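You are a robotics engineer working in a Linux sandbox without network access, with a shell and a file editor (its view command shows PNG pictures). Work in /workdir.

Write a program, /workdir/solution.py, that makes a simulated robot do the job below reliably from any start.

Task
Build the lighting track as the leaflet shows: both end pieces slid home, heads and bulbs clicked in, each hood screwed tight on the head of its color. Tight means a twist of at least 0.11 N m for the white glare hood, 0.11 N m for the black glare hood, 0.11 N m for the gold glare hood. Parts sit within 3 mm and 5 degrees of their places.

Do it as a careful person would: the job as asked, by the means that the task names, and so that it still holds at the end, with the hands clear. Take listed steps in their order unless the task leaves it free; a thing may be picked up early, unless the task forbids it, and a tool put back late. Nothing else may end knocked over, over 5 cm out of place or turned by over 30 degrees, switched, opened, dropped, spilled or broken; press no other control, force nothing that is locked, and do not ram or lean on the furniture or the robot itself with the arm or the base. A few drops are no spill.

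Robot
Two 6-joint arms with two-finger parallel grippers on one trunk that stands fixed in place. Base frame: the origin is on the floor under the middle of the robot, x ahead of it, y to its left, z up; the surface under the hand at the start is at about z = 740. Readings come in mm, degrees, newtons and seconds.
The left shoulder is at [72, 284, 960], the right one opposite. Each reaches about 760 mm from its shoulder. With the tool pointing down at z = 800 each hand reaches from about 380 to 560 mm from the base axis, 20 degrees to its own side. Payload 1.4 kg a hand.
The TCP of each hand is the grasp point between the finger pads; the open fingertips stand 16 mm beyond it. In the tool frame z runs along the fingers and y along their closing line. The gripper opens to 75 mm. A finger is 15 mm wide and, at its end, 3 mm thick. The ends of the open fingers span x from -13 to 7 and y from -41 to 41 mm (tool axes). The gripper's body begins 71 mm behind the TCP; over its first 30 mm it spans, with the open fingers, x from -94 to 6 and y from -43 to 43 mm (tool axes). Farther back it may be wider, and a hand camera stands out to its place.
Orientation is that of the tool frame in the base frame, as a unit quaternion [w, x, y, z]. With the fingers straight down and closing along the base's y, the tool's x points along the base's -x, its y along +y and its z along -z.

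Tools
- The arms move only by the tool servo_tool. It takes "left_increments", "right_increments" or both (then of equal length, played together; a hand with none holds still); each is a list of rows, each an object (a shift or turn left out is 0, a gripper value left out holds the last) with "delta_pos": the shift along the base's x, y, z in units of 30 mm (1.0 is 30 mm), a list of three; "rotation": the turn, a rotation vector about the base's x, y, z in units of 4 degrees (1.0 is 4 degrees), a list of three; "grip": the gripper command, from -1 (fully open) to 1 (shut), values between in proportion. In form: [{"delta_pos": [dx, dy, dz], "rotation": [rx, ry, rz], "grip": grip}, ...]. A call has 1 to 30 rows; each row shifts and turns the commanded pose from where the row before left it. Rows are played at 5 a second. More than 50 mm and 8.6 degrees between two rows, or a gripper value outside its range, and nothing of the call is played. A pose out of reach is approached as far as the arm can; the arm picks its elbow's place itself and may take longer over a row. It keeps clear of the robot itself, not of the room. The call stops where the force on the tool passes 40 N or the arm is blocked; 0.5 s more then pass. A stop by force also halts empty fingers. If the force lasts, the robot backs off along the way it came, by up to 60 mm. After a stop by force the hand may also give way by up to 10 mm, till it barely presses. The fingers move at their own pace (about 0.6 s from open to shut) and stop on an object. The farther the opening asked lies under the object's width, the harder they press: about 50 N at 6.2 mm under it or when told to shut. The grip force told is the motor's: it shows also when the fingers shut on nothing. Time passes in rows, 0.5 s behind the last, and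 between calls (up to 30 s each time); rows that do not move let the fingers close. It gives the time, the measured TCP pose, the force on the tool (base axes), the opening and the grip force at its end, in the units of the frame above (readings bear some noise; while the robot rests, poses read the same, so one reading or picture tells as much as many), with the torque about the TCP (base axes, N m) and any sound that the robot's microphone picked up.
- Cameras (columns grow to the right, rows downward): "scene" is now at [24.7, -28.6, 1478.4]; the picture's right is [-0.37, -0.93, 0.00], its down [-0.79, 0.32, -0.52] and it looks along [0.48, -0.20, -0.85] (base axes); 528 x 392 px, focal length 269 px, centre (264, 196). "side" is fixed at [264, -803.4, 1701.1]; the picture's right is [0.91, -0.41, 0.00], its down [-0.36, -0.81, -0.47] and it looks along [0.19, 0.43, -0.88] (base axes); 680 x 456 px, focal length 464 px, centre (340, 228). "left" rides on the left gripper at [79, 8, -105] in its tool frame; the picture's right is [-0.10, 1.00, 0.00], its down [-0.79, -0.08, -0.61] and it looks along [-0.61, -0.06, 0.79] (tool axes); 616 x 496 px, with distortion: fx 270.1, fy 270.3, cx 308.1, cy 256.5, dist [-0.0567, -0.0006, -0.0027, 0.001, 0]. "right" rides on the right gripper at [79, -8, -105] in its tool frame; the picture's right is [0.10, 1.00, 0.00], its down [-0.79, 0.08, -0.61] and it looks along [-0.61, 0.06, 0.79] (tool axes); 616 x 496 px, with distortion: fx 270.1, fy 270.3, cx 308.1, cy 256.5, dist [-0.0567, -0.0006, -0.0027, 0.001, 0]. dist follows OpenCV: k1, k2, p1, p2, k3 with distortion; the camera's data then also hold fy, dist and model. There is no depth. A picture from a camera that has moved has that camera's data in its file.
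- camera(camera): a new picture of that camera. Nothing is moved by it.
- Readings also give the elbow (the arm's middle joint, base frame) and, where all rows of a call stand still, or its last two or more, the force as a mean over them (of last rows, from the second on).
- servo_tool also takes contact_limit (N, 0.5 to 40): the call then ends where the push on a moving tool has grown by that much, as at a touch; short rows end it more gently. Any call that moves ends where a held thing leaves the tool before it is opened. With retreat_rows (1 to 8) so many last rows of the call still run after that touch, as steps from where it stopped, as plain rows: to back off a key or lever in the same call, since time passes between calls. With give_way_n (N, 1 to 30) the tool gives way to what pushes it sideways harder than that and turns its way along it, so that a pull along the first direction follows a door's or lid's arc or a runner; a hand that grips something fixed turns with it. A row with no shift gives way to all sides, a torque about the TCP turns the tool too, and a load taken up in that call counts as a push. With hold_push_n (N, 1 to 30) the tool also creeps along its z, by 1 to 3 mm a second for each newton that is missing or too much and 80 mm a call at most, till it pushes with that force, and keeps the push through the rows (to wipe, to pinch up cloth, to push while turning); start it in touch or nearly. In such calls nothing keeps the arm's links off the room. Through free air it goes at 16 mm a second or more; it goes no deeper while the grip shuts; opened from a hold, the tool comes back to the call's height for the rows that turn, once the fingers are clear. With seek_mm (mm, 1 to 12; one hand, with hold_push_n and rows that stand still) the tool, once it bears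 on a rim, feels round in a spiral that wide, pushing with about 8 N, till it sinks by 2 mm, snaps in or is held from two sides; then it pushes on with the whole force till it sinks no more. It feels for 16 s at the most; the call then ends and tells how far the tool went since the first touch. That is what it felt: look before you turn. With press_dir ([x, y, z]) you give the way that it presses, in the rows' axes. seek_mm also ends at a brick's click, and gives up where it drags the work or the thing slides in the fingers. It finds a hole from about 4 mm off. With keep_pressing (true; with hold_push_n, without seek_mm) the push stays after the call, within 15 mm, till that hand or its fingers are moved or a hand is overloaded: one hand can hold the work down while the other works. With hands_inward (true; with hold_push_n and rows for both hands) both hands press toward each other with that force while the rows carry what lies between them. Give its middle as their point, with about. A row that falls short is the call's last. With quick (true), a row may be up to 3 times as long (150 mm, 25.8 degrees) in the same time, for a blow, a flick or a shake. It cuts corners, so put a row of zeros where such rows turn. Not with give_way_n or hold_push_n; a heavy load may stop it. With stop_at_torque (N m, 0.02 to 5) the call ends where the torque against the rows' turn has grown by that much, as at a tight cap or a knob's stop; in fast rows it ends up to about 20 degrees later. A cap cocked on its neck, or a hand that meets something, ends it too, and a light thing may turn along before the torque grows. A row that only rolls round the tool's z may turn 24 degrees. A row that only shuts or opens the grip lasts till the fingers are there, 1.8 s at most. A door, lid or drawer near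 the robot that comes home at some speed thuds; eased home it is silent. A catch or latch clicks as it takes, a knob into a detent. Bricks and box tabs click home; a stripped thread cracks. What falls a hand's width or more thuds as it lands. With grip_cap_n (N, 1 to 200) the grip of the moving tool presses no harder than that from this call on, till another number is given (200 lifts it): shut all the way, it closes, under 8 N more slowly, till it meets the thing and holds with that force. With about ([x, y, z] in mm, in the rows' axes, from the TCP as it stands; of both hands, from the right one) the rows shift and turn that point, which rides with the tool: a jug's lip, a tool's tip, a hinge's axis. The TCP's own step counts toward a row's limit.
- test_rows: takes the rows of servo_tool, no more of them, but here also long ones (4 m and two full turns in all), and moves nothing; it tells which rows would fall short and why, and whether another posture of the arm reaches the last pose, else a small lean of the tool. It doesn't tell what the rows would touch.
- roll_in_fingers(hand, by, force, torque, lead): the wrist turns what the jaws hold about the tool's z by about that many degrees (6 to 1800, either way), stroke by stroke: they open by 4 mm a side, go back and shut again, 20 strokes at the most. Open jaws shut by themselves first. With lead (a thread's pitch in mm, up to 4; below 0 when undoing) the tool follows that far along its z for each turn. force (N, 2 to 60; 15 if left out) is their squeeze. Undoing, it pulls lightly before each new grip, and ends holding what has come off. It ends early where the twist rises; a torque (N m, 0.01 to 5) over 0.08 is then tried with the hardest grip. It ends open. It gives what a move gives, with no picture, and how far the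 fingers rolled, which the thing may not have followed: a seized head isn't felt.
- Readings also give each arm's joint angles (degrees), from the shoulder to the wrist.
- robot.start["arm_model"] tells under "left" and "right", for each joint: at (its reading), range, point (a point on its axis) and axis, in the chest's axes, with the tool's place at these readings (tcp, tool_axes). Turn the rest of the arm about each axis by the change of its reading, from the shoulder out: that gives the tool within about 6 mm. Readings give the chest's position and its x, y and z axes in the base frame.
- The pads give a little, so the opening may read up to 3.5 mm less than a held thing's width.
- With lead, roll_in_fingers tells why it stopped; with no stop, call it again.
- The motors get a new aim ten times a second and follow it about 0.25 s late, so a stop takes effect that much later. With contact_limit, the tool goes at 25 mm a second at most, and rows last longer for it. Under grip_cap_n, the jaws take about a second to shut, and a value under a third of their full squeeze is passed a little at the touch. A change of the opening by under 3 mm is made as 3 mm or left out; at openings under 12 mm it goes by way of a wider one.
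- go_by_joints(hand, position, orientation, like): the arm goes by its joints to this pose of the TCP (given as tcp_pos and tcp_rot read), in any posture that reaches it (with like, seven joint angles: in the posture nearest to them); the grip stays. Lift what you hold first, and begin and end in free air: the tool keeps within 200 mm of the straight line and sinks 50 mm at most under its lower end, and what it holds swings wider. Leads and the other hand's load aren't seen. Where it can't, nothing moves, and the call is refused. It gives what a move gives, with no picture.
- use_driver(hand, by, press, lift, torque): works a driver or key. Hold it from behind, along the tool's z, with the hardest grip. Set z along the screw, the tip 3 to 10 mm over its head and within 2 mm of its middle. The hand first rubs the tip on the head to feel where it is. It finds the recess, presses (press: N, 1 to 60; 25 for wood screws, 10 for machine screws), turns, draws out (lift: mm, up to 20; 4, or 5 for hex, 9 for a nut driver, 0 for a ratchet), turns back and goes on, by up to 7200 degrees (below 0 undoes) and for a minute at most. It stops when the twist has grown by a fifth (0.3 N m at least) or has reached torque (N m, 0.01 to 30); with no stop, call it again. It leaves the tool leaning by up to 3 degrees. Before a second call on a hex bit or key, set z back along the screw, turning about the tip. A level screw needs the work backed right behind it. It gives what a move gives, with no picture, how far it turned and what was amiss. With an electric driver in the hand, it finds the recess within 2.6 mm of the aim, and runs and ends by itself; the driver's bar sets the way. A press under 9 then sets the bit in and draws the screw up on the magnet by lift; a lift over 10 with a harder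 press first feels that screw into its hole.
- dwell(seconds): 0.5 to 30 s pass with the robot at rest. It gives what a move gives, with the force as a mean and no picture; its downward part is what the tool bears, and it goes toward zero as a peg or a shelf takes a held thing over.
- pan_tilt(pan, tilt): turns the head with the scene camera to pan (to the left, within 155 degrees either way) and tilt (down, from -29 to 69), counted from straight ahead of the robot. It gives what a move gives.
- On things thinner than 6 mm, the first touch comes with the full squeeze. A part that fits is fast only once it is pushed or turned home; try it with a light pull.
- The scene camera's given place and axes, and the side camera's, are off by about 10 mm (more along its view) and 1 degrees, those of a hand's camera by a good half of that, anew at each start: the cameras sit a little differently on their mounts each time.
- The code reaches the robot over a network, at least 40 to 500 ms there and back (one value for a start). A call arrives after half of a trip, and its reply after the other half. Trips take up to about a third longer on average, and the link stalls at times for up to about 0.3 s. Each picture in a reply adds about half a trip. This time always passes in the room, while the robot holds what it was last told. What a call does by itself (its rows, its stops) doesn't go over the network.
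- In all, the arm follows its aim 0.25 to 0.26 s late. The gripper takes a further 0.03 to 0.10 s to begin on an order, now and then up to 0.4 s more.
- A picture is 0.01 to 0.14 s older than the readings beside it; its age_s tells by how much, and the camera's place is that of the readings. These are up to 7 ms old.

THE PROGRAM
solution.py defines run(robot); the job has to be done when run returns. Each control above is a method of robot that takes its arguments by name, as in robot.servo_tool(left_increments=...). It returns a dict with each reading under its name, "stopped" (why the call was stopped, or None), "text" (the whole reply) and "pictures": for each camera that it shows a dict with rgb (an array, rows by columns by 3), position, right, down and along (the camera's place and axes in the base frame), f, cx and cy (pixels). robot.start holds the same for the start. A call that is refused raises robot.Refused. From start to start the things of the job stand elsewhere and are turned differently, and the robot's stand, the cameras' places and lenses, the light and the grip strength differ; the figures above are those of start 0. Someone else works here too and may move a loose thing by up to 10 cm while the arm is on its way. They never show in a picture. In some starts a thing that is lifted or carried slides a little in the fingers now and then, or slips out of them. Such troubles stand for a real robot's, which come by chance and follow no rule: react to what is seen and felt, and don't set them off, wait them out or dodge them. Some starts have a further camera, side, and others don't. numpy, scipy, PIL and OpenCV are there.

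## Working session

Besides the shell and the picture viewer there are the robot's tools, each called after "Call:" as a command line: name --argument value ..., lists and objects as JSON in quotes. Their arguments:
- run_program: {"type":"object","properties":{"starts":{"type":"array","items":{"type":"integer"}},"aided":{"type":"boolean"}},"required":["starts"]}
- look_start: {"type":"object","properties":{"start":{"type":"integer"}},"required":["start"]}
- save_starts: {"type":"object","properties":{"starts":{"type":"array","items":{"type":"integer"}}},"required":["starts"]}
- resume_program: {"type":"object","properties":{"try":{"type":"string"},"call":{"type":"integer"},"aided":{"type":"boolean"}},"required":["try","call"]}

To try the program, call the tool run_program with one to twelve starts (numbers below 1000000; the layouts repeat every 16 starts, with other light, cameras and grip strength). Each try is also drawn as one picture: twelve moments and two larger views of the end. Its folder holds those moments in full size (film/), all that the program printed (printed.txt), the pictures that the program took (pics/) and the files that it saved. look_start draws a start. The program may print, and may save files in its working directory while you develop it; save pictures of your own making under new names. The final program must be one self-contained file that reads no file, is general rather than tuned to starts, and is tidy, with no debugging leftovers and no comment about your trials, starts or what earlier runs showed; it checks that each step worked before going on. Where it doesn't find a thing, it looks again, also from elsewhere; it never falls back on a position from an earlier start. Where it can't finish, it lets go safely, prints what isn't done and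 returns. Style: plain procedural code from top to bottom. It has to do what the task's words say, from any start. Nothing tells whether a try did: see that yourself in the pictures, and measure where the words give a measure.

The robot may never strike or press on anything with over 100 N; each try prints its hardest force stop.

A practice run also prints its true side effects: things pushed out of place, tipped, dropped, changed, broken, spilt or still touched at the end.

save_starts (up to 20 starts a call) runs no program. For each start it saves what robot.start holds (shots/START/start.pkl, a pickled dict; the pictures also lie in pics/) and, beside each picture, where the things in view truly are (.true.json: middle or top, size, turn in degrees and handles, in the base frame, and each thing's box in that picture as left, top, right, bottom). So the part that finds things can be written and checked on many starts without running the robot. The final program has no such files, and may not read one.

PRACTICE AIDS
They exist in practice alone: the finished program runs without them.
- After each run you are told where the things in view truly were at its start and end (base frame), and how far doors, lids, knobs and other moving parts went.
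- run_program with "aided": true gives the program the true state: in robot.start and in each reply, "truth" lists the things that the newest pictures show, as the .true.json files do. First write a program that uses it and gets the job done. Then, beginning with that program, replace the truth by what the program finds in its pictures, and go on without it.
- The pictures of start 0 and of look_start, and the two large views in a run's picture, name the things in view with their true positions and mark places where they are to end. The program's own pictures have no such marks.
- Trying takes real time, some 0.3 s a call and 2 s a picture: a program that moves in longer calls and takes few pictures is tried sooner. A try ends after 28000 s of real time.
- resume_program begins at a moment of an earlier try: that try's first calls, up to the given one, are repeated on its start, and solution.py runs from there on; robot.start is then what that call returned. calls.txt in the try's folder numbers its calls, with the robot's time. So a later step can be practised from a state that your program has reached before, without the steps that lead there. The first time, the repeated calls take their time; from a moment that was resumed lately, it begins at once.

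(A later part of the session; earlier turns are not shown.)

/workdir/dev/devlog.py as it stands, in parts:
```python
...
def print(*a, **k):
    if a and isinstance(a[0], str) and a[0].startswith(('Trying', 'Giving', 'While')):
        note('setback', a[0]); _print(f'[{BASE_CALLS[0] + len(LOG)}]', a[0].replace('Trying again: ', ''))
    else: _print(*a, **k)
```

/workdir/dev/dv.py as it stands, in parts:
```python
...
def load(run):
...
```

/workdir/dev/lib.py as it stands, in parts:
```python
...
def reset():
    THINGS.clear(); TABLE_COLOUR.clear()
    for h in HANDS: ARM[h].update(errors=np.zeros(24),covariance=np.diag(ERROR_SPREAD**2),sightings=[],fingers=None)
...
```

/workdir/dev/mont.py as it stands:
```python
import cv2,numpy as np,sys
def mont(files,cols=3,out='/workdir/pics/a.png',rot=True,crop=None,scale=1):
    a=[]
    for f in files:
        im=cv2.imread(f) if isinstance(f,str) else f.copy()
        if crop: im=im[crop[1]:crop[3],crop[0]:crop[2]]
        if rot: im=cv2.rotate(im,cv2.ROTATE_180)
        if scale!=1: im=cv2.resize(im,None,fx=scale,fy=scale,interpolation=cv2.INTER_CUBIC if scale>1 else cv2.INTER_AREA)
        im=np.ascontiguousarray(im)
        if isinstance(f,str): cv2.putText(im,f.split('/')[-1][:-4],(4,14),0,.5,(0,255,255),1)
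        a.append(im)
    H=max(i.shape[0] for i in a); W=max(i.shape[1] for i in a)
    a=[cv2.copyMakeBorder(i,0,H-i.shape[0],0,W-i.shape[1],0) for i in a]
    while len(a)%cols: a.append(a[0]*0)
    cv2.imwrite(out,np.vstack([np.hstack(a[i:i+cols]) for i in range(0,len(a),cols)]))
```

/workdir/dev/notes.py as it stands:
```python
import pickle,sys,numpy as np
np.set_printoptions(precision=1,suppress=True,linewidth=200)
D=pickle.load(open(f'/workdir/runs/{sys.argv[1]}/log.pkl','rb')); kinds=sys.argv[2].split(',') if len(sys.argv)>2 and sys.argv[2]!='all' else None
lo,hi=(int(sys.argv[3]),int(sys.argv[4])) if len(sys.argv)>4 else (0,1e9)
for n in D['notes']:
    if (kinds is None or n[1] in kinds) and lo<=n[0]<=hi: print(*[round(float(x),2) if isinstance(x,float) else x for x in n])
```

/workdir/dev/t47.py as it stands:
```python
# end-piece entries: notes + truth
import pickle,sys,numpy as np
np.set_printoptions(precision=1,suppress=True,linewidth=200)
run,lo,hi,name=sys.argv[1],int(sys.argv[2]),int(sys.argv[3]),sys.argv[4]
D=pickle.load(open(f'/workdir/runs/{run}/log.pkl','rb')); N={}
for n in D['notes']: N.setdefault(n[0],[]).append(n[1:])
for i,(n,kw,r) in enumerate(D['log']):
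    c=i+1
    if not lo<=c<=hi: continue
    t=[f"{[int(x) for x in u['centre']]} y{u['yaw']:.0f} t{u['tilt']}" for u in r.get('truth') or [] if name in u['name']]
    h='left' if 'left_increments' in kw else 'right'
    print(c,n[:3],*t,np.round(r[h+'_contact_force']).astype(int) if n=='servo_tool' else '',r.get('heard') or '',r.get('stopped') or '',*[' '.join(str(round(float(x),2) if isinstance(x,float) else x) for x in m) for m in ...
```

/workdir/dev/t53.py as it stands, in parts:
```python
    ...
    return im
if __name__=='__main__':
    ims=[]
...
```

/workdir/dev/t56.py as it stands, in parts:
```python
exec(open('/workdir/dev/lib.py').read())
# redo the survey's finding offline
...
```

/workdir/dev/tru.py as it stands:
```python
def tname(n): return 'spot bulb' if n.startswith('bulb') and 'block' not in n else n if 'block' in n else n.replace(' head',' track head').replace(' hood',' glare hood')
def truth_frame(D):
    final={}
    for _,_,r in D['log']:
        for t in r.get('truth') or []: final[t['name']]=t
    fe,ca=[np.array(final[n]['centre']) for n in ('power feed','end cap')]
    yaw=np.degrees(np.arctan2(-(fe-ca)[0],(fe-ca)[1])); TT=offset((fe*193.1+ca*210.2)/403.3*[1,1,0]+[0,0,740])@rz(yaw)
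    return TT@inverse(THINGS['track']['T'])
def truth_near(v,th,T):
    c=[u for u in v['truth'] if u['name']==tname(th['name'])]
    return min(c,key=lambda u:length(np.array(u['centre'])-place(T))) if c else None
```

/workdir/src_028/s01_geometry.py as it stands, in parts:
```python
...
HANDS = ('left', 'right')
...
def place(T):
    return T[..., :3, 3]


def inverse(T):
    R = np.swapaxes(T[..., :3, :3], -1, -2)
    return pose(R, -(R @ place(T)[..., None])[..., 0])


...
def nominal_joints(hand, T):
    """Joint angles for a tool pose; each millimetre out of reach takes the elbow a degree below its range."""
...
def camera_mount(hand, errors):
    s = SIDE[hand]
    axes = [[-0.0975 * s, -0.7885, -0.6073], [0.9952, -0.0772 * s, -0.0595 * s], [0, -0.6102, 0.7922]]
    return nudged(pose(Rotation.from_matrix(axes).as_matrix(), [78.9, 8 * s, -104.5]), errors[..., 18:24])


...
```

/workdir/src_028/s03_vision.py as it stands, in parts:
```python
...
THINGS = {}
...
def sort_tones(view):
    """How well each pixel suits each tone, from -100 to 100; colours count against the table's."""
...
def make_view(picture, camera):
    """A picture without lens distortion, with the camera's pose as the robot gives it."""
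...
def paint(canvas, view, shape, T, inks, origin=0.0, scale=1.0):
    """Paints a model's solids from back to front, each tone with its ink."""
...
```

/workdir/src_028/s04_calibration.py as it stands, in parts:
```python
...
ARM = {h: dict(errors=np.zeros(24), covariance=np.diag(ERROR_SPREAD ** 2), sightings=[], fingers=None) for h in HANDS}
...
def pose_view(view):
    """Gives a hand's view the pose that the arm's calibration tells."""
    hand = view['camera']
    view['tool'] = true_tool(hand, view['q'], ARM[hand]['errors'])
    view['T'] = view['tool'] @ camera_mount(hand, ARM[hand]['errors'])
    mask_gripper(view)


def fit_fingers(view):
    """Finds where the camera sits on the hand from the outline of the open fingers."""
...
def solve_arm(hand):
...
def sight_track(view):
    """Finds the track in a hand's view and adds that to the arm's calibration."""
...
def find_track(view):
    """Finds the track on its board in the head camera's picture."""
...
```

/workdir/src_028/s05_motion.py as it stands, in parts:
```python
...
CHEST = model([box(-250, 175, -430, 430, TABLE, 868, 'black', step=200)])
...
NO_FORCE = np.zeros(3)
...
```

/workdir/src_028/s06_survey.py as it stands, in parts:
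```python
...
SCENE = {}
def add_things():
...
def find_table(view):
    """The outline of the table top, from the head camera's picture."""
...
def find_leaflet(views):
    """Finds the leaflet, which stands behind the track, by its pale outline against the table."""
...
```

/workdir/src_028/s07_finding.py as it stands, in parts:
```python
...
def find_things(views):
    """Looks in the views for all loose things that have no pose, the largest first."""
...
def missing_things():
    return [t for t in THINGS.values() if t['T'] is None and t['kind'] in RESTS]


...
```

```bash
cd /workdir; ls runs/028_start24/pics | tr '\n' ' '; cat runs/028_start24/pics/054_right.json | head -30; cat runs/028_start24/calls.txt | tr '\n' ';'
```

```text
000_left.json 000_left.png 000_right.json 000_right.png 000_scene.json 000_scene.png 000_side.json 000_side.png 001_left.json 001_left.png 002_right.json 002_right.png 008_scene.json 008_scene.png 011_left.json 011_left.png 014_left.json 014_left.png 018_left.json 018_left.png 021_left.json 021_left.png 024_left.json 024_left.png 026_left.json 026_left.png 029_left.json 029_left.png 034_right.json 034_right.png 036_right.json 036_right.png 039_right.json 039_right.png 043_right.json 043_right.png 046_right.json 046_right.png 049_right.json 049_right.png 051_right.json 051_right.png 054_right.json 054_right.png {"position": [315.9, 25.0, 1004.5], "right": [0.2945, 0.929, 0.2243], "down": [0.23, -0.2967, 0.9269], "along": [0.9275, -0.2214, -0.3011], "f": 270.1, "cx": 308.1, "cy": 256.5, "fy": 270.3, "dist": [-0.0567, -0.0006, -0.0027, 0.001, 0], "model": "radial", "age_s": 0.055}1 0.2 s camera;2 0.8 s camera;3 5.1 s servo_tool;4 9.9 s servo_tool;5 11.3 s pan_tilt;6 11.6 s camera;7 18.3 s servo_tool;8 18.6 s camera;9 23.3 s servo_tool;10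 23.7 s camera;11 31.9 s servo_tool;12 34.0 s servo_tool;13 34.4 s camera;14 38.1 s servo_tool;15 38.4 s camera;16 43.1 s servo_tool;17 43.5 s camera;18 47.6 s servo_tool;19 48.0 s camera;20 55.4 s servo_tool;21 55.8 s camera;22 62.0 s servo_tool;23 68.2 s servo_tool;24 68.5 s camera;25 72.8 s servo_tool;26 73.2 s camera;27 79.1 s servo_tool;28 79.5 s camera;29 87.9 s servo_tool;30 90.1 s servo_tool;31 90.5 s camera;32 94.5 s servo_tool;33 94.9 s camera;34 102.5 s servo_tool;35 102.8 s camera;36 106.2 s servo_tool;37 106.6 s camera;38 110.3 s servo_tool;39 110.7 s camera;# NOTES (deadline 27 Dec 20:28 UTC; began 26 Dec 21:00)
```

View /workdir/runs/028_start24/pics/054_right.png

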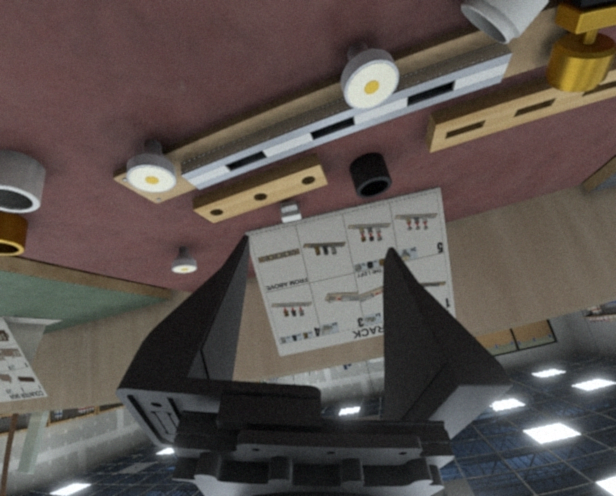

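```bash
cd /workdir; export OMP_NUM_THREADS=1; cat > dev/t59.py <<'EOF'
exec(open('/workdir/dev/lib.py').read())
import resource,faulthandler; faulthandler.enable(); faulthandler.dump_traceback_later(200,exit=True)
resource.setrlimit(resource.RLIMIT_AS,(4<<30,4<<30))
def pic(f):
    p=json.load(open(f)); p['rgb']=cv2.imread(f[:-4]+'png')[...,::-1]; return p
def replay(run):
    F=sorted(glob.glob(f'/workdir/runs/{run}/pics/*.json'))[4:]; reset(); add_things()
    for h,f in zip(HANDS,F):
        ARM[h].update(lag=np.zeros(6), force=NO_FORCE, load=None, hold=None, parked=False, heard='')
        lens=make_view(pic(f),h); SCENE['lens',h]={k:lens[k] for k in('f','centre','inside')}
    view=make_view(pic(F[2]),'scene'); covered=np.zeros(view['inside'].shape,np.uint8); paint(covered,view,CHEST,np.eye(4),{'black':1}); view['clear']=view['inside']&(covered==0); sort_tones(view)
    find_track(view); find_table(view); find_leaflet([view]); V=[]
    for f in F[3:]:
        h=f.split('_')[-1][:-5]; v=make_view(pic(f),h); v.update(q=nominal_joints(h,v['T']@inverse(camera_mount(h,np.zeros(24)))),width=75.); pose_view(v); sort_tones(v)
        if len(ARM[h]['sightings'])<3: fit_fingers(v); solve_arm(h); pose_view(v)
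        print(f[-14:],sight_track(v),resource.getrusage(0).ru_maxrss>>10,flush=True); V.append(v)
    for v in V: pose_view(v)
    return V
if __name__=='__main__':
    V=replay(sys.argv[1]); find_leaflet(V); print('leaflet',resource.getrusage(0).ru_maxrss>>10,flush=True)
    t0=time.time(); find_things(V); print('things',resource.getrusage(0).ru_maxrss>>10,time.time()-t0,[t['name'] for t in missing_things()])
    print({n:place(t['T']).round() for n,t in THINGS.items() if t['T'] is not None})
EOF
python dev/t59.py 028_start24 2>&1 | tail -30
```

```text
/011_left.json True 252
/014_left.json True 272
/018_left.json True 272
/021_left.json True 272
/024_left.json True 272
/026_left.json True 272
/029_left.json True 272
034_right.json False 322
036_right.json True 322
039_right.json True 340
043_right.json True 340
046_right.json True 340
049_right.json True 340
051_right.json True 340
054_right.json True 340
leaflet 340
things 465 14.676207304000854 []
{'track': array([557., -13., 740.]), 'leaflet': array([887., -50., 873.]), 'head block': array([655., 257., 751.]), 'bulb block': array([ 654., -148.,  751.]), 'power feed': array([380., 428., 753.]), 'end cap': array([ 740., -127.,  753.]), 'white head': array([464., 165., 766.]), 'bulb 1': array([502.,  29., 766.]), 'white hood': array([ 455., -377.,  763.]), 'black head': array([458., 302., 766.]), 'bulb 2': array([ 509., -219.,  766.]), 'black hood': array([699.,  25., 763.]), 'gold head': array([544., 258., 773.]), 'bulb 3': array([ 774., -391.,  766.]), 'gold hood': array([ 514., -515.,  763.])}
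```

```bash
cd /workdir; export OMP_NUM_THREADS=1; python dev/t47.py 028_start31 455 466 "white glare" | cut -c1-150;  python dev/t47.py 028_start31 497 506 "white glare" | cut -c1-150; python dev/t47.py 028_start28 450 460 "white glare" | cut -c1-150; cat dev/t28.py
```

```text
455 ser [461, 430, 895] y-167 t0 [1 0 1]   hang [-0.4 -0.3  0.1  0.  -0.3 -0. ]
456 ser [465, 431, 902] y-167 t1 [-5  0 -2]  
457 ser [461, 431, 896] y-166 t0 [ 1 -1  1]   hang [-0.1  1.   1.3  0.1 -0.3  0.2]
458 ser [464, 431, 901] y-166 t1 [-6 -1 -3]  
459 ser [461, 431, 895] y-166 t0 [ 1 -1  1]   hang [ 0.3  0.6 -0.1  0.  -0.2  0.1]
460 ser [461, 431, 892] y-166 t0 [-1  0  3]  
461 ser [461, 432, 892] y-166 t1 [-2  0  9]   tap [-0.3  1.4 24. ]
462 ser [461, 433, 890] y-165 t5 [-1  0 13]   tap2 [ 0.3  3.1 22. ]
463 ser [461, 433, 889] y-165 t6 [ 4 -1  7]   press 3 [-0.6  3.2 21.8  1.  -0.4  0.3] 
464 ser [461, 433, 889] y-165 t6 [-2  2 10]   press 6 [ 0.2  1.9 21.2  0.9 -0.2  0.2]  setback Trying again: the white hood does not come down to its 
465 ser [461, 433, 890] y-165 t6 [0 0 2]  
466 ser [462, 416, 939] y-165 t6 [ 0  0 -3]  
497 ser [462, 431, 895] y135 t1 [-2  0 -3]  
498 ser [460, 431, 892] y135 t1 [5 1 6]   hang [-1.5 -0.  -1.2 -0.2  0.3  0.1]
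499 ser [463, 432, 896] y135 t1 [-2  1 -2]  
500 ser [460, 431, 892] y135 t1 [4 1 5]   hang [-0.4 -0.2 -1.   0.   0.2 -0. ]
501 ser [460, 431, 892] y135 t1 [4 0 9]  
502 ser [460, 432, 891] y135 t1 [ 2  0 15]   tap [-0.9  0.6 25.2]
503 ser [461, 434, 888] y136 t8 [-5  1 13]   tap2 [-0.   3.2 21.3]
504 ser [461, 434, 888] y136 t8 [ 2  1 12]   press 3 [ 0.2  3.9 21.1  1.  -0.4  0.5] 
505 ser [461, 434, 888] y136 t8 [-5  0 12]   press 6 [ 1.1  3.9 21.6  1.  -0.5  0.3]  setback Trying again: the white hood does not come down to its t
506 ser [461, 434, 889] y136 t8 [-5 -1  2]  
450 ser [410, 283, 894] y102 t0 [2 0 1]   hang [-1.   1.2 -0.6  0.   0.1  0.3]
451 ser [413, 283, 899] y102 t0 [-1  0 -3]  
452 ser [411, 283, 895] y102 t0 [-1  0  2]   hang [ 0.6  0.8  0.   0.  -0.1  0.1]
453 ser [413, 283, 899] y102 t1 [-2  0 -2]  
454 ser [410, 283, 894] y102 t0 [1 0 1]   hang [-0.6  0.5 -0.8  0.  -0.1 -0.3]
455 ser [411, 282, 892] y102 t0 [3 1 4]  
456 ser [411, 282, 892] y102 t1 [-1  1 12]   tap [ 0.5 -1.  24.9]
457 ser [410, 282, 892] y102 t1 [-1  4 22]   tap2 [-0.6 -1.8 24.1]
458 ser [410, 282, 892] y102 t1 [ 1  3 16]   press 3 [-0.2 -0.8 24.3 -0.9 -0.1 -0.1] 
459 ser [410, 282, 891] y102 t1 [ 1  3 15]   press 6 [ 0.3 -1.4 24.8 -1.  -0.  -0.2]  setback Trying again: the white hood does not come down to its t
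460 ser [410, 282, 888] y102 t1 [-1 -1 -2]  
import pickle,sys,glob,numpy as np
for f in sorted(glob.glob(f'/workdir/runs/{sys.argv[1]}*/log.pkl')):
    D=pickle.load(open(f,'rb')); out=''
    for n in D['notes']:
        if n[1]=='leg': out+=f"\n{f.split('/')[3][4:]} [{n[0]}] {n[2]} {n[3][0]} lean{n[6]:.0f}{' aside' if n[5] else ''}:"
        elif n[1]=='tap': out+=f" T{n[2][2]:.1f}"
        elif n[1]=='press': out+=f" {n[2]}:{n[3][2]:.1f}{'*' if 'snap' in n[4] else ''}"
        elif n[1]=='slide': out+=f" {n[2]}:{abs(n[3][1]):.1f}"
        elif n[1]=='seat': out+=f" SEAT{np.round(n[4][:3],1)}"
        elif n[1]=='setback': out+=' !'+n[2][14:44]
    print('\n'.join(l for l in out.split('\n') if (' T' in l or 'SEAT' in l)))
```

```bash
cd /workdir; export OMP_NUM_THREADS=1; cat > dev/t60.py <<'EOF'
import pickle,sys,glob,numpy as np,collections
# first-entry statistics by kind
out=collections.defaultdict(list)
for f in sorted(glob.glob(f'/workdir/runs/{sys.argv[1]}*/log.pkl')):
    D=pickle.load(open(f,'rb')); k=None
    for n in D['notes']:
        if n[1]=='leg': k=n[2].split()[0] if 'bulb' in n[2] else n[2].split()[1]; out[k].append(f"s{f.split('/')[3][9:]}:")
        elif n[1]=='tap': out[k][-1]+=f" {n[2][2]:.1f}"
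        elif n[1]=='tap2': out[k][-1]+=f">{n[2][2]:.1f}"
        elif n[1]=='land': out[k][-1]+=f" L({n[3][0]:.1f})"
        elif n[1]=='slide' and n[2] in (7,22): out[k][-1]+=f" {abs(n[3][1]):.1f}"+(f"/x{n[3][0]:.1f}/t{abs(n[3][3]):.1f}" if n[2]==7 else '')
        elif n[1]=='press' and 'snap' in n[4]: out[k][-1]+=f" *{n[2]}"
        elif n[1]=='setback' and k: out[k][-1]+=' !'
for k,v in out.items(): print(k.upper(),' | '.join(x for x in v if ' ' in x.replace(' !','')))
EOF
python dev/t60.py 028
```

```text
FEED s16: L(-0.2) 4.5/x-0.8/t1.0 4.0 | s17: L(0.3) 0.7/x0.1/t0.7 6.4 | s18: L(-0.1) 2.9/x-1.1/t0.7 1.9 | s21: L(1.3) 0.3/x-2.6/t1.1 2.8 | s22: L(0.3) 3.3/x0.2/t0.2 1.4 | s23: L(0.1) 1.8/x0.2/t0.4 1.1 | s27: L(-1.4) 4.6/x-0.4/t0.6 3.9 | s28: L(-0.1) 3.8/x1.0/t0.6 1.6 | s30: L(-0.6) 0.8/x-1.9/t1.0 5.8 | s31: L(1.3) 5.1/x0.1/t0.4 4.9
CAP s16: L(0.0) 9.0/x1.0/t1.7 2.6 | s17: L(1.1) 7.1/x0.8/t1.2 2.9 | s18: L(-1.5) 1.5/x-0.0/t0.8 4.2 | s21: L(1.8) 13.7/x0.4/t2.3 L(0.6) 2.2/x-1.8/t0.3 1.5 | s22: L(0.3) 11.6/x-1.3/t1.8 L(0.5) 0.7/x1.2/t0.3 0.8 | s23: L(-0.7) 0.1/x-1.7/t1.1 0.8 | s27: L(0.5) 4.4/x-0.4/t1.6 1.6 | s28: L(-0.2) 1.1/x-0.3/t0.6 3.6 | s30: L(1.9) 4.0/x-1.3/t1.0 0.7 | s31: L(-0.2) 1.4/x0.5/t0.5 1.0
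HEAD s16: 6.3 *12 | s16: 6.0 *9 | s16: 5.9 *15 | s17: 7.2 *12 | s17: 5.4 *15 | s17: 8.5>8.7 5.2 *15 | s18: 10.7 7.8>3.5 *21 | s18: 5.7 *15 | s18: 4.8 *18 | s21: 6.9 *21 | s21: 6.5 *15 | s21: 8.2>8.9 8.5>7.5 | s22: 7.0 *18 | s22: 6.9 *18 | s22: 7.2 *15 | s23: 6.1 *12 | s23: 6.2 *15 | s23: 8.8>8.3 4.4 *9 | s27: 5.5 *15 | s27: 6.0 *12 | s27: 4.2 *12 | s28: 5.5 *9 | s28: 4.7 *9 | s28: 5.9 *12 | s30: 5.6 *12 | s30: 6.8 *21 | s30: 6.5 *15 | s31: 6.6 *15 | s31: 6.8 *15 | s31: 6.2 *15
BULB s16: 6.5 *12 | s16: 6.2 *15 | s16: 6.1 *12 | s17: 2.5 *12 | s17: 5.9 *12 | s17: 7.9 *15 | s18: 6.3 *15 | s18: 2.7 *12 | s18: 5.7 *12 | s21: 7.1 *12 | s21: 8.3 *12 | s21: 6.7 *15 | s22: 6.3 *15 | s22: 5.6 *15 | s22: 6.1 *15 | s23: 7.4 *15 | s23: 5.4 *15 | s23: 6.9 *15 | s27: 5.8 *12 | s27: 5.0 *15 | s27: 4.6 *15 | s28: 7.4 *12 | s28: 4.6 *12 | s28: 4.1 *15 | s30: 7.6 *12 | s30: 7.4 *12 | s30: 5.2 *15 | s31: 5.6 *15 | s31: 5.9 *15 | s31: 7.1 *15
HOOD s16: 18.3 | s16: 19.4 | s16: 18.7 ! ! ! ! ! ! ! | s16: 21.5 ! | s17: 17.5 | s17: 16.2 | s17: 18.1 | s18: 15.7 | s18: 17.4 | s18: 16.8 | s21: 19.2 | s21: 13.1 | s21: 19.3 | s22: 14.7 | s22: 17.1 | s22: 17.8 | s23: 18.6 | s23: 13.9 | s23: 12.1 | s27: 19.2 | s27: 18.5 | s27: 17.5 | s28: 24.9>24.1 ! | s28: 20.3 | s28: 19.7 | s28: 22.5 | s30: 19.7 | s30: 15.6 | s30: 19.4 | s31: 24.0>22.0 ! | s31: 25.2>21.3 ! | s31: 17.8 | s31: 19.0 | s31: 19.8
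```

```bash
cd /workdir; export OMP_NUM_THREADS=1; python dev/notes.py 028_start21 leg,tap,tap2,press,seat,hold,setback,inspect 250 330 | cut -c1-130; python dev/t29.py head 028_start21 | cut -c1-150 | tail -12
```

```text
250 seat 0.81 289.0 [ 0.1  0.6 -0.3  0.1 -0.6  0.2]
250 leg gold head left 17.08 True 59.0
253 inspect gold head 0.8 0.99 [ 6.3 -2.4 -0.6  0.  -0.   0.4]
255 inspect gold head 0.66 0.84 [ 5.5 -0.1 -0.7 -0.9 -0.6  0.5]
255 setback Trying again: the gold head cannot be taken as planned.
258 leg gold head left 9.22 True 16.89
261 inspect gold head 0.77 0.88 [-11.    3.2   2.5   2.6   2.8   1.8]
263 inspect gold head 0.81 0.85 [-0.1 -2.3 -0.1 -0.6 -1.3  0.4]
271 hold 0.82
278 inspect gold head 0.7 0.85 [ 1.3 -0.   0.6  0.   0.   0.8]
278 leg gold head left 1.36 False 39.0
281 inspect gold head 0.81 0.88 [-0.8 -0.3  0.6  0.1  0.  -1.3]
283 inspect gold head 0.84 0.87 [-0.6  1.1  1.2  0.5 -0.3  0.2]
289 hold 0.9
292 hold 0.89
296 hold 0.88
299 hold 0.88
305 tap [0.1 0.  8.2]
306 tap2 [ 2.2 -1.   8.9]
308 hold 0.86
322 tap [-0.   0.7  8.5]
323 tap2 [0.8 1.  7.5]
324 press 3 [ 0.8  0.1  7.5 -0.1 -0.4 -0.3] 
325 press 6 [ 3.1 -1.2  7.5  0.1 -1.1  0.6] 
326 press 9 [ 3.4 -0.   7.6 -0.1 -1.1  1. ] 
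327 press 12 [ 3.3 -0.3  7.7 -0.2 -0.7  1.2] 
328 press 15 [ 1.7 -0.4  3.  -1.  -0.3  1.8] 
329 press 15 [ 0.9  0.   1.1 -1.1 -0.3  2. ] 
330 press 18 [ 0.4  0.1  0.2 -1.1  0.   2.4] 
start21 168 l white head sup 0.94 err [-0.1 -0.1 -0.5] dyaw -0 tilt 68/68 shift [-0.9  1.5  2.4] up 13 see 73
start21 171 l white head sup 0.82 err [ 0.4  0.3  0.3] dyaw 0 tilt 1/0 shift [-1.6 -0.4  1. ] up 36 see 73
start21 177 l white head sup 0.80 err [ 1.4  0.2 -0.2] dyaw -0 tilt 1/0 shift [-1.9  0.7  2. ] up 16 see 73
start21 181 l white head sup 0.84 err [ 1.4 -0.   0.2] dyaw -0 tilt 1/1 shift [-2.1  0.7  1.8] up 20 see 73
start21 219 l black head sup 0.79 err [ 1.  -0.1  0.4] dyaw -0 tilt 1/0 shift [-1.2  1.5  0.9] up 35 see 73
start21 225 l black head sup 0.77 err [ 0.9  0.3  0.5] dyaw 0 tilt 1/0 shift [-2.1  0.3  1.4] up 17 see 73
start21 231 l black head sup 0.79 err [ 1.9 -0.3 -0.1] dyaw -0 tilt 0/1 shift [-1.8  1.5  2.2] up 19 see 73
start21 292 l gold head sup 0.89 err [ 1.   0.7 -0.6] dyaw -0 tilt 1/1 shift [-1.5  0.3  0.5] up 37 see 63
start21 296 l gold head sup 0.88 err [ 1.4  0.3 -0.3] dyaw 3 tilt 0/0 shift [-1.4  0.9  2.1] up 19 see 63
start21 299 l gold head sup 0.88 err [ 0.5  0.4 -0. ] dyaw 3 tilt 0/0 shift [-1.7  0.8  1.7] up 21 see 63
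start21 308 l gold head sup 0.86 err [ 1.4  0.5 -0.3] dyaw 2 tilt 0/1 shift [-1.7  0.7  2.4] up 18 see 63
11 rms [ 1.15  0.34  0.36  1.41  0.69] max [ 1.93  0.65  0.63  3.01  1.27]
```

```bash
cd /workdir; ls; wc -l src/*; cat dev/build.sh; cat dev/devlog.py; cat dev/full.py; cat dev/ed.py
```

```text
__pycache__
dev
pics
runs
shots
solution.py
src
src_026
src_027
src_028
start0
   226 src/s01_geometry.py
   168 src/s02_shapes.py
   253 src/s03_vision.py
   124 src/s04_calibration.py
   322 src/s05_motion.py
   172 src/s06_survey.py
   206 src/s07_finding.py
   236 src/s08_planning.py
   198 src/s09_handling.py
   223 src/s10_fitting.py
    99 src/s11_job.py
  2227 total
#!/bin/bash
# build.sh [extra files]
cd /workdir; cat src/s[0-9]*.py > solution.py; for f in "$@"; do cat dev/$f >> solution.py; done; python -m py_compile solution.py && wc -l solution.py


# ---- development logging
import pickle, time, os
LOG = []; VIEWS = []; BASE_CALLS = [0]; NOTES = []
_command = command
def command(name, **arguments):
    reply = _command(name, **arguments)
    LOG.append((name, arguments, {k: v for k, v in reply.items() if k != 'pictures'}))
    return reply
_look = look
def look(hand):
    v = _look(hand)
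    v['call'] = BASE_CALLS[0] + len(LOG); v['poses'] = {n: (t['T'], t['fitted']) for n, t in THINGS.items()}
    v['load'] = ARM[hand]['load'] and ARM[hand]['load']['name']; v['hold'] = ARM[hand]['hold']; v['pinch'] = ARM[hand].get('pinch'); v['truth'] = ROBOT['reading'].get('truth')
    VIEWS.append(slim(v)); return v
def slim(view):
    v = {k: v for k, v in view.items() if k not in ('smooth', 'tones', 'zone', 'rgb', 'inside', 'clear')}
    v['png'] = cv2.imencode('.png', view['rgb'])[1]; return v
def fat(v):
    if 'rgb' not in v:
        v['rgb'] = cv2.imdecode(v['png'], 1); v['inside'] = SCENE['lens', v['camera']]['inside']; mask_gripper(v)
    return v
def state():
    things = {n: {k: v for k, v in t.items() if k not in ('model', 'base')} for n, t in THINGS.items()}
    arms = {h: {**a, 'load': a.get('load') and a['load']['name']} for h, a in ARM.items()}
    return dict(things=things, arms=arms, SCENE=SCENE, TC=TABLE_COLOUR, call=BASE_CALLS[0] + len(LOG))
def checkpoint(name, **extra):
    pickle.dump({**state(), 'extra': extra}, open(f'ck_{name}.pkl', 'wb')); note('ck', name, ROBOT['reading']['time'])
def restore(robot, path):
    S = pickle.load(open(path, 'rb')) if isinstance(path, str) else path
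    if robot: ROBOT.update(robot=robot, reading=robot.start)
    THINGS.clear(); add_things()
    for n, t in S['things'].items(): THINGS[n].update({k: v for k, v in t.items() if k != 'seat'})
    for h, a in S['arms'].items(): ARM[h].update({'heard': '', 'force': NO_FORCE, **a}); ARM[h]['load'] = a['load'] and THINGS[a['load']]
    SCENE.update(S['SCENE']); TABLE_COLOUR.update(S['TC']); BASE_CALLS[0] = S['call']
    return S.get('extra')
def save_log():
    pickle.dump(dict(log=LOG, views=VIEWS, state=state(), notes=NOTES), open('log.pkl', 'wb'))
def brief(reply, hand):
    t = reply['text']; lines = [l for l in t.split('\n') if not l.startswith(('left_', 'right_', 'chest', 'head pan', 'time', 'left joints', 'right joints'))]
    return f"w={reply[hand + '_width']} F={np.round(reply[hand + '_contact_force']).astype(int)} {reply['stopped'] or ''} " + ' '.join(lines)[:330]
np.set_printoptions(precision=1, suppress=True, linewidth=170)
def look_at(hand, point, direction, dist):
    n = 30000; d = unit(unit(direction) + RANDOM.normal(0, .25, (n, 3))); r = dist * RANDOM.uniform(.9, 1.8, n); eye = point + d * r[:, None]
    z = unit(-d + RANDOM.normal(0, .35, (n, 3))); x = unit(np.cross(z, RANDOM.normal(0, 1, (n, 3))))
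    cams = pose(np.stack([x, np.cross(z, x), z], -1), eye); tools = cams @ inverse(camera_mount(hand, ARM[hand]['errors']))
    q = joints_for(hand, tools); loc = apply(inverse(cams), point)
    ok = np.nonzero((joint_margin(q) > 4) & (abs(loc[:, 0] / loc[:, 2]) < .7) & (loc[:, 1] / loc[:, 2] > -.7) & (loc[:, 1] / loc[:, 2] < -.05) & (loc[:, 2] > 0))[0]
    ok = ok[arm_room(hand, q[ok])[:, 0] > 15]
    i = ok[np.argmin(angle_between(d[ok], direction) / 15 + r[ok] / dist * 2)]
    travel(hand, q[i]); return look(hand)
def note(*a):
    NOTES.append((BASE_CALLS[0] + len(LOG), *a))
    if VERBOSE[0]: print(' ', *[np.round(x, 1) if isinstance(x, (float, np.ndarray)) else x for x in a])
VERBOSE = [False]
def mark(thing, what, **extra):
    checkpoint(thing['name'].replace(' ', '') + '_' + what, **extra)

_print = print
def print(*a, **k):
    if a and isinstance(a[0], str) and a[0].startswith(('Trying', 'Giving', 'While')):
        note('setback', a[0]); _print(f'[{BASE_CALLS[0] + len(LOG)}]', a[0].replace('Trying again: ', ''))
    else: _print(*a, **k)
_run = run
def run(robot):
    t0 = time.time()
    try:
        _run(robot)
    finally:
        save_log(); print(f'real {time.time() - t0:.0f} s, cpu {time.process_time():.0f} s, {len(VIEWS)} views')
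_survey = survey
def survey(robot):
    _survey(robot); command('dwell', seconds=0.5); checkpoint('survey')
_install = install
def install(thing):
    _install(thing); checkpoint(thing['name'].replace(' ', '') + '_done')
_advance = advance
def advance(thing):
    try:
        _advance(thing)
    except Setback:
        raise
    except Exception:
        import traceback
        _print('BUG', traceback.format_exc()[-700:]); raise Setback('bug')
def edit(path, *pairs):
    path = __import__('glob').glob(f'/workdir/src/{path}*.py')[0]
    s = open(path).read()
    for old, new in zip(pairs[::2], pairs[1::2]):
        assert s.count(old) == 1, (path, s.count(old), old[:80])
        s = s.replace(old, new)
    open(path, 'w').write(s)
def redefine(path, name, text):
    import re
    path = __import__('glob').glob(f'/workdir/src/{path}*.py')[0]
    s = open(path).read()
    m = re.search(r'^def ' + name + r'\(.*?(?=\n\n\n|\n*\Z)', s, re.S | re.M)
    assert m, name
    new = text.strip('\n')
    s = s[:m.start()] + new + s[m.end():] if new else s[:m.start()].rstrip('\n') + s[m.end():]
    open(path, 'w').write(s)
```

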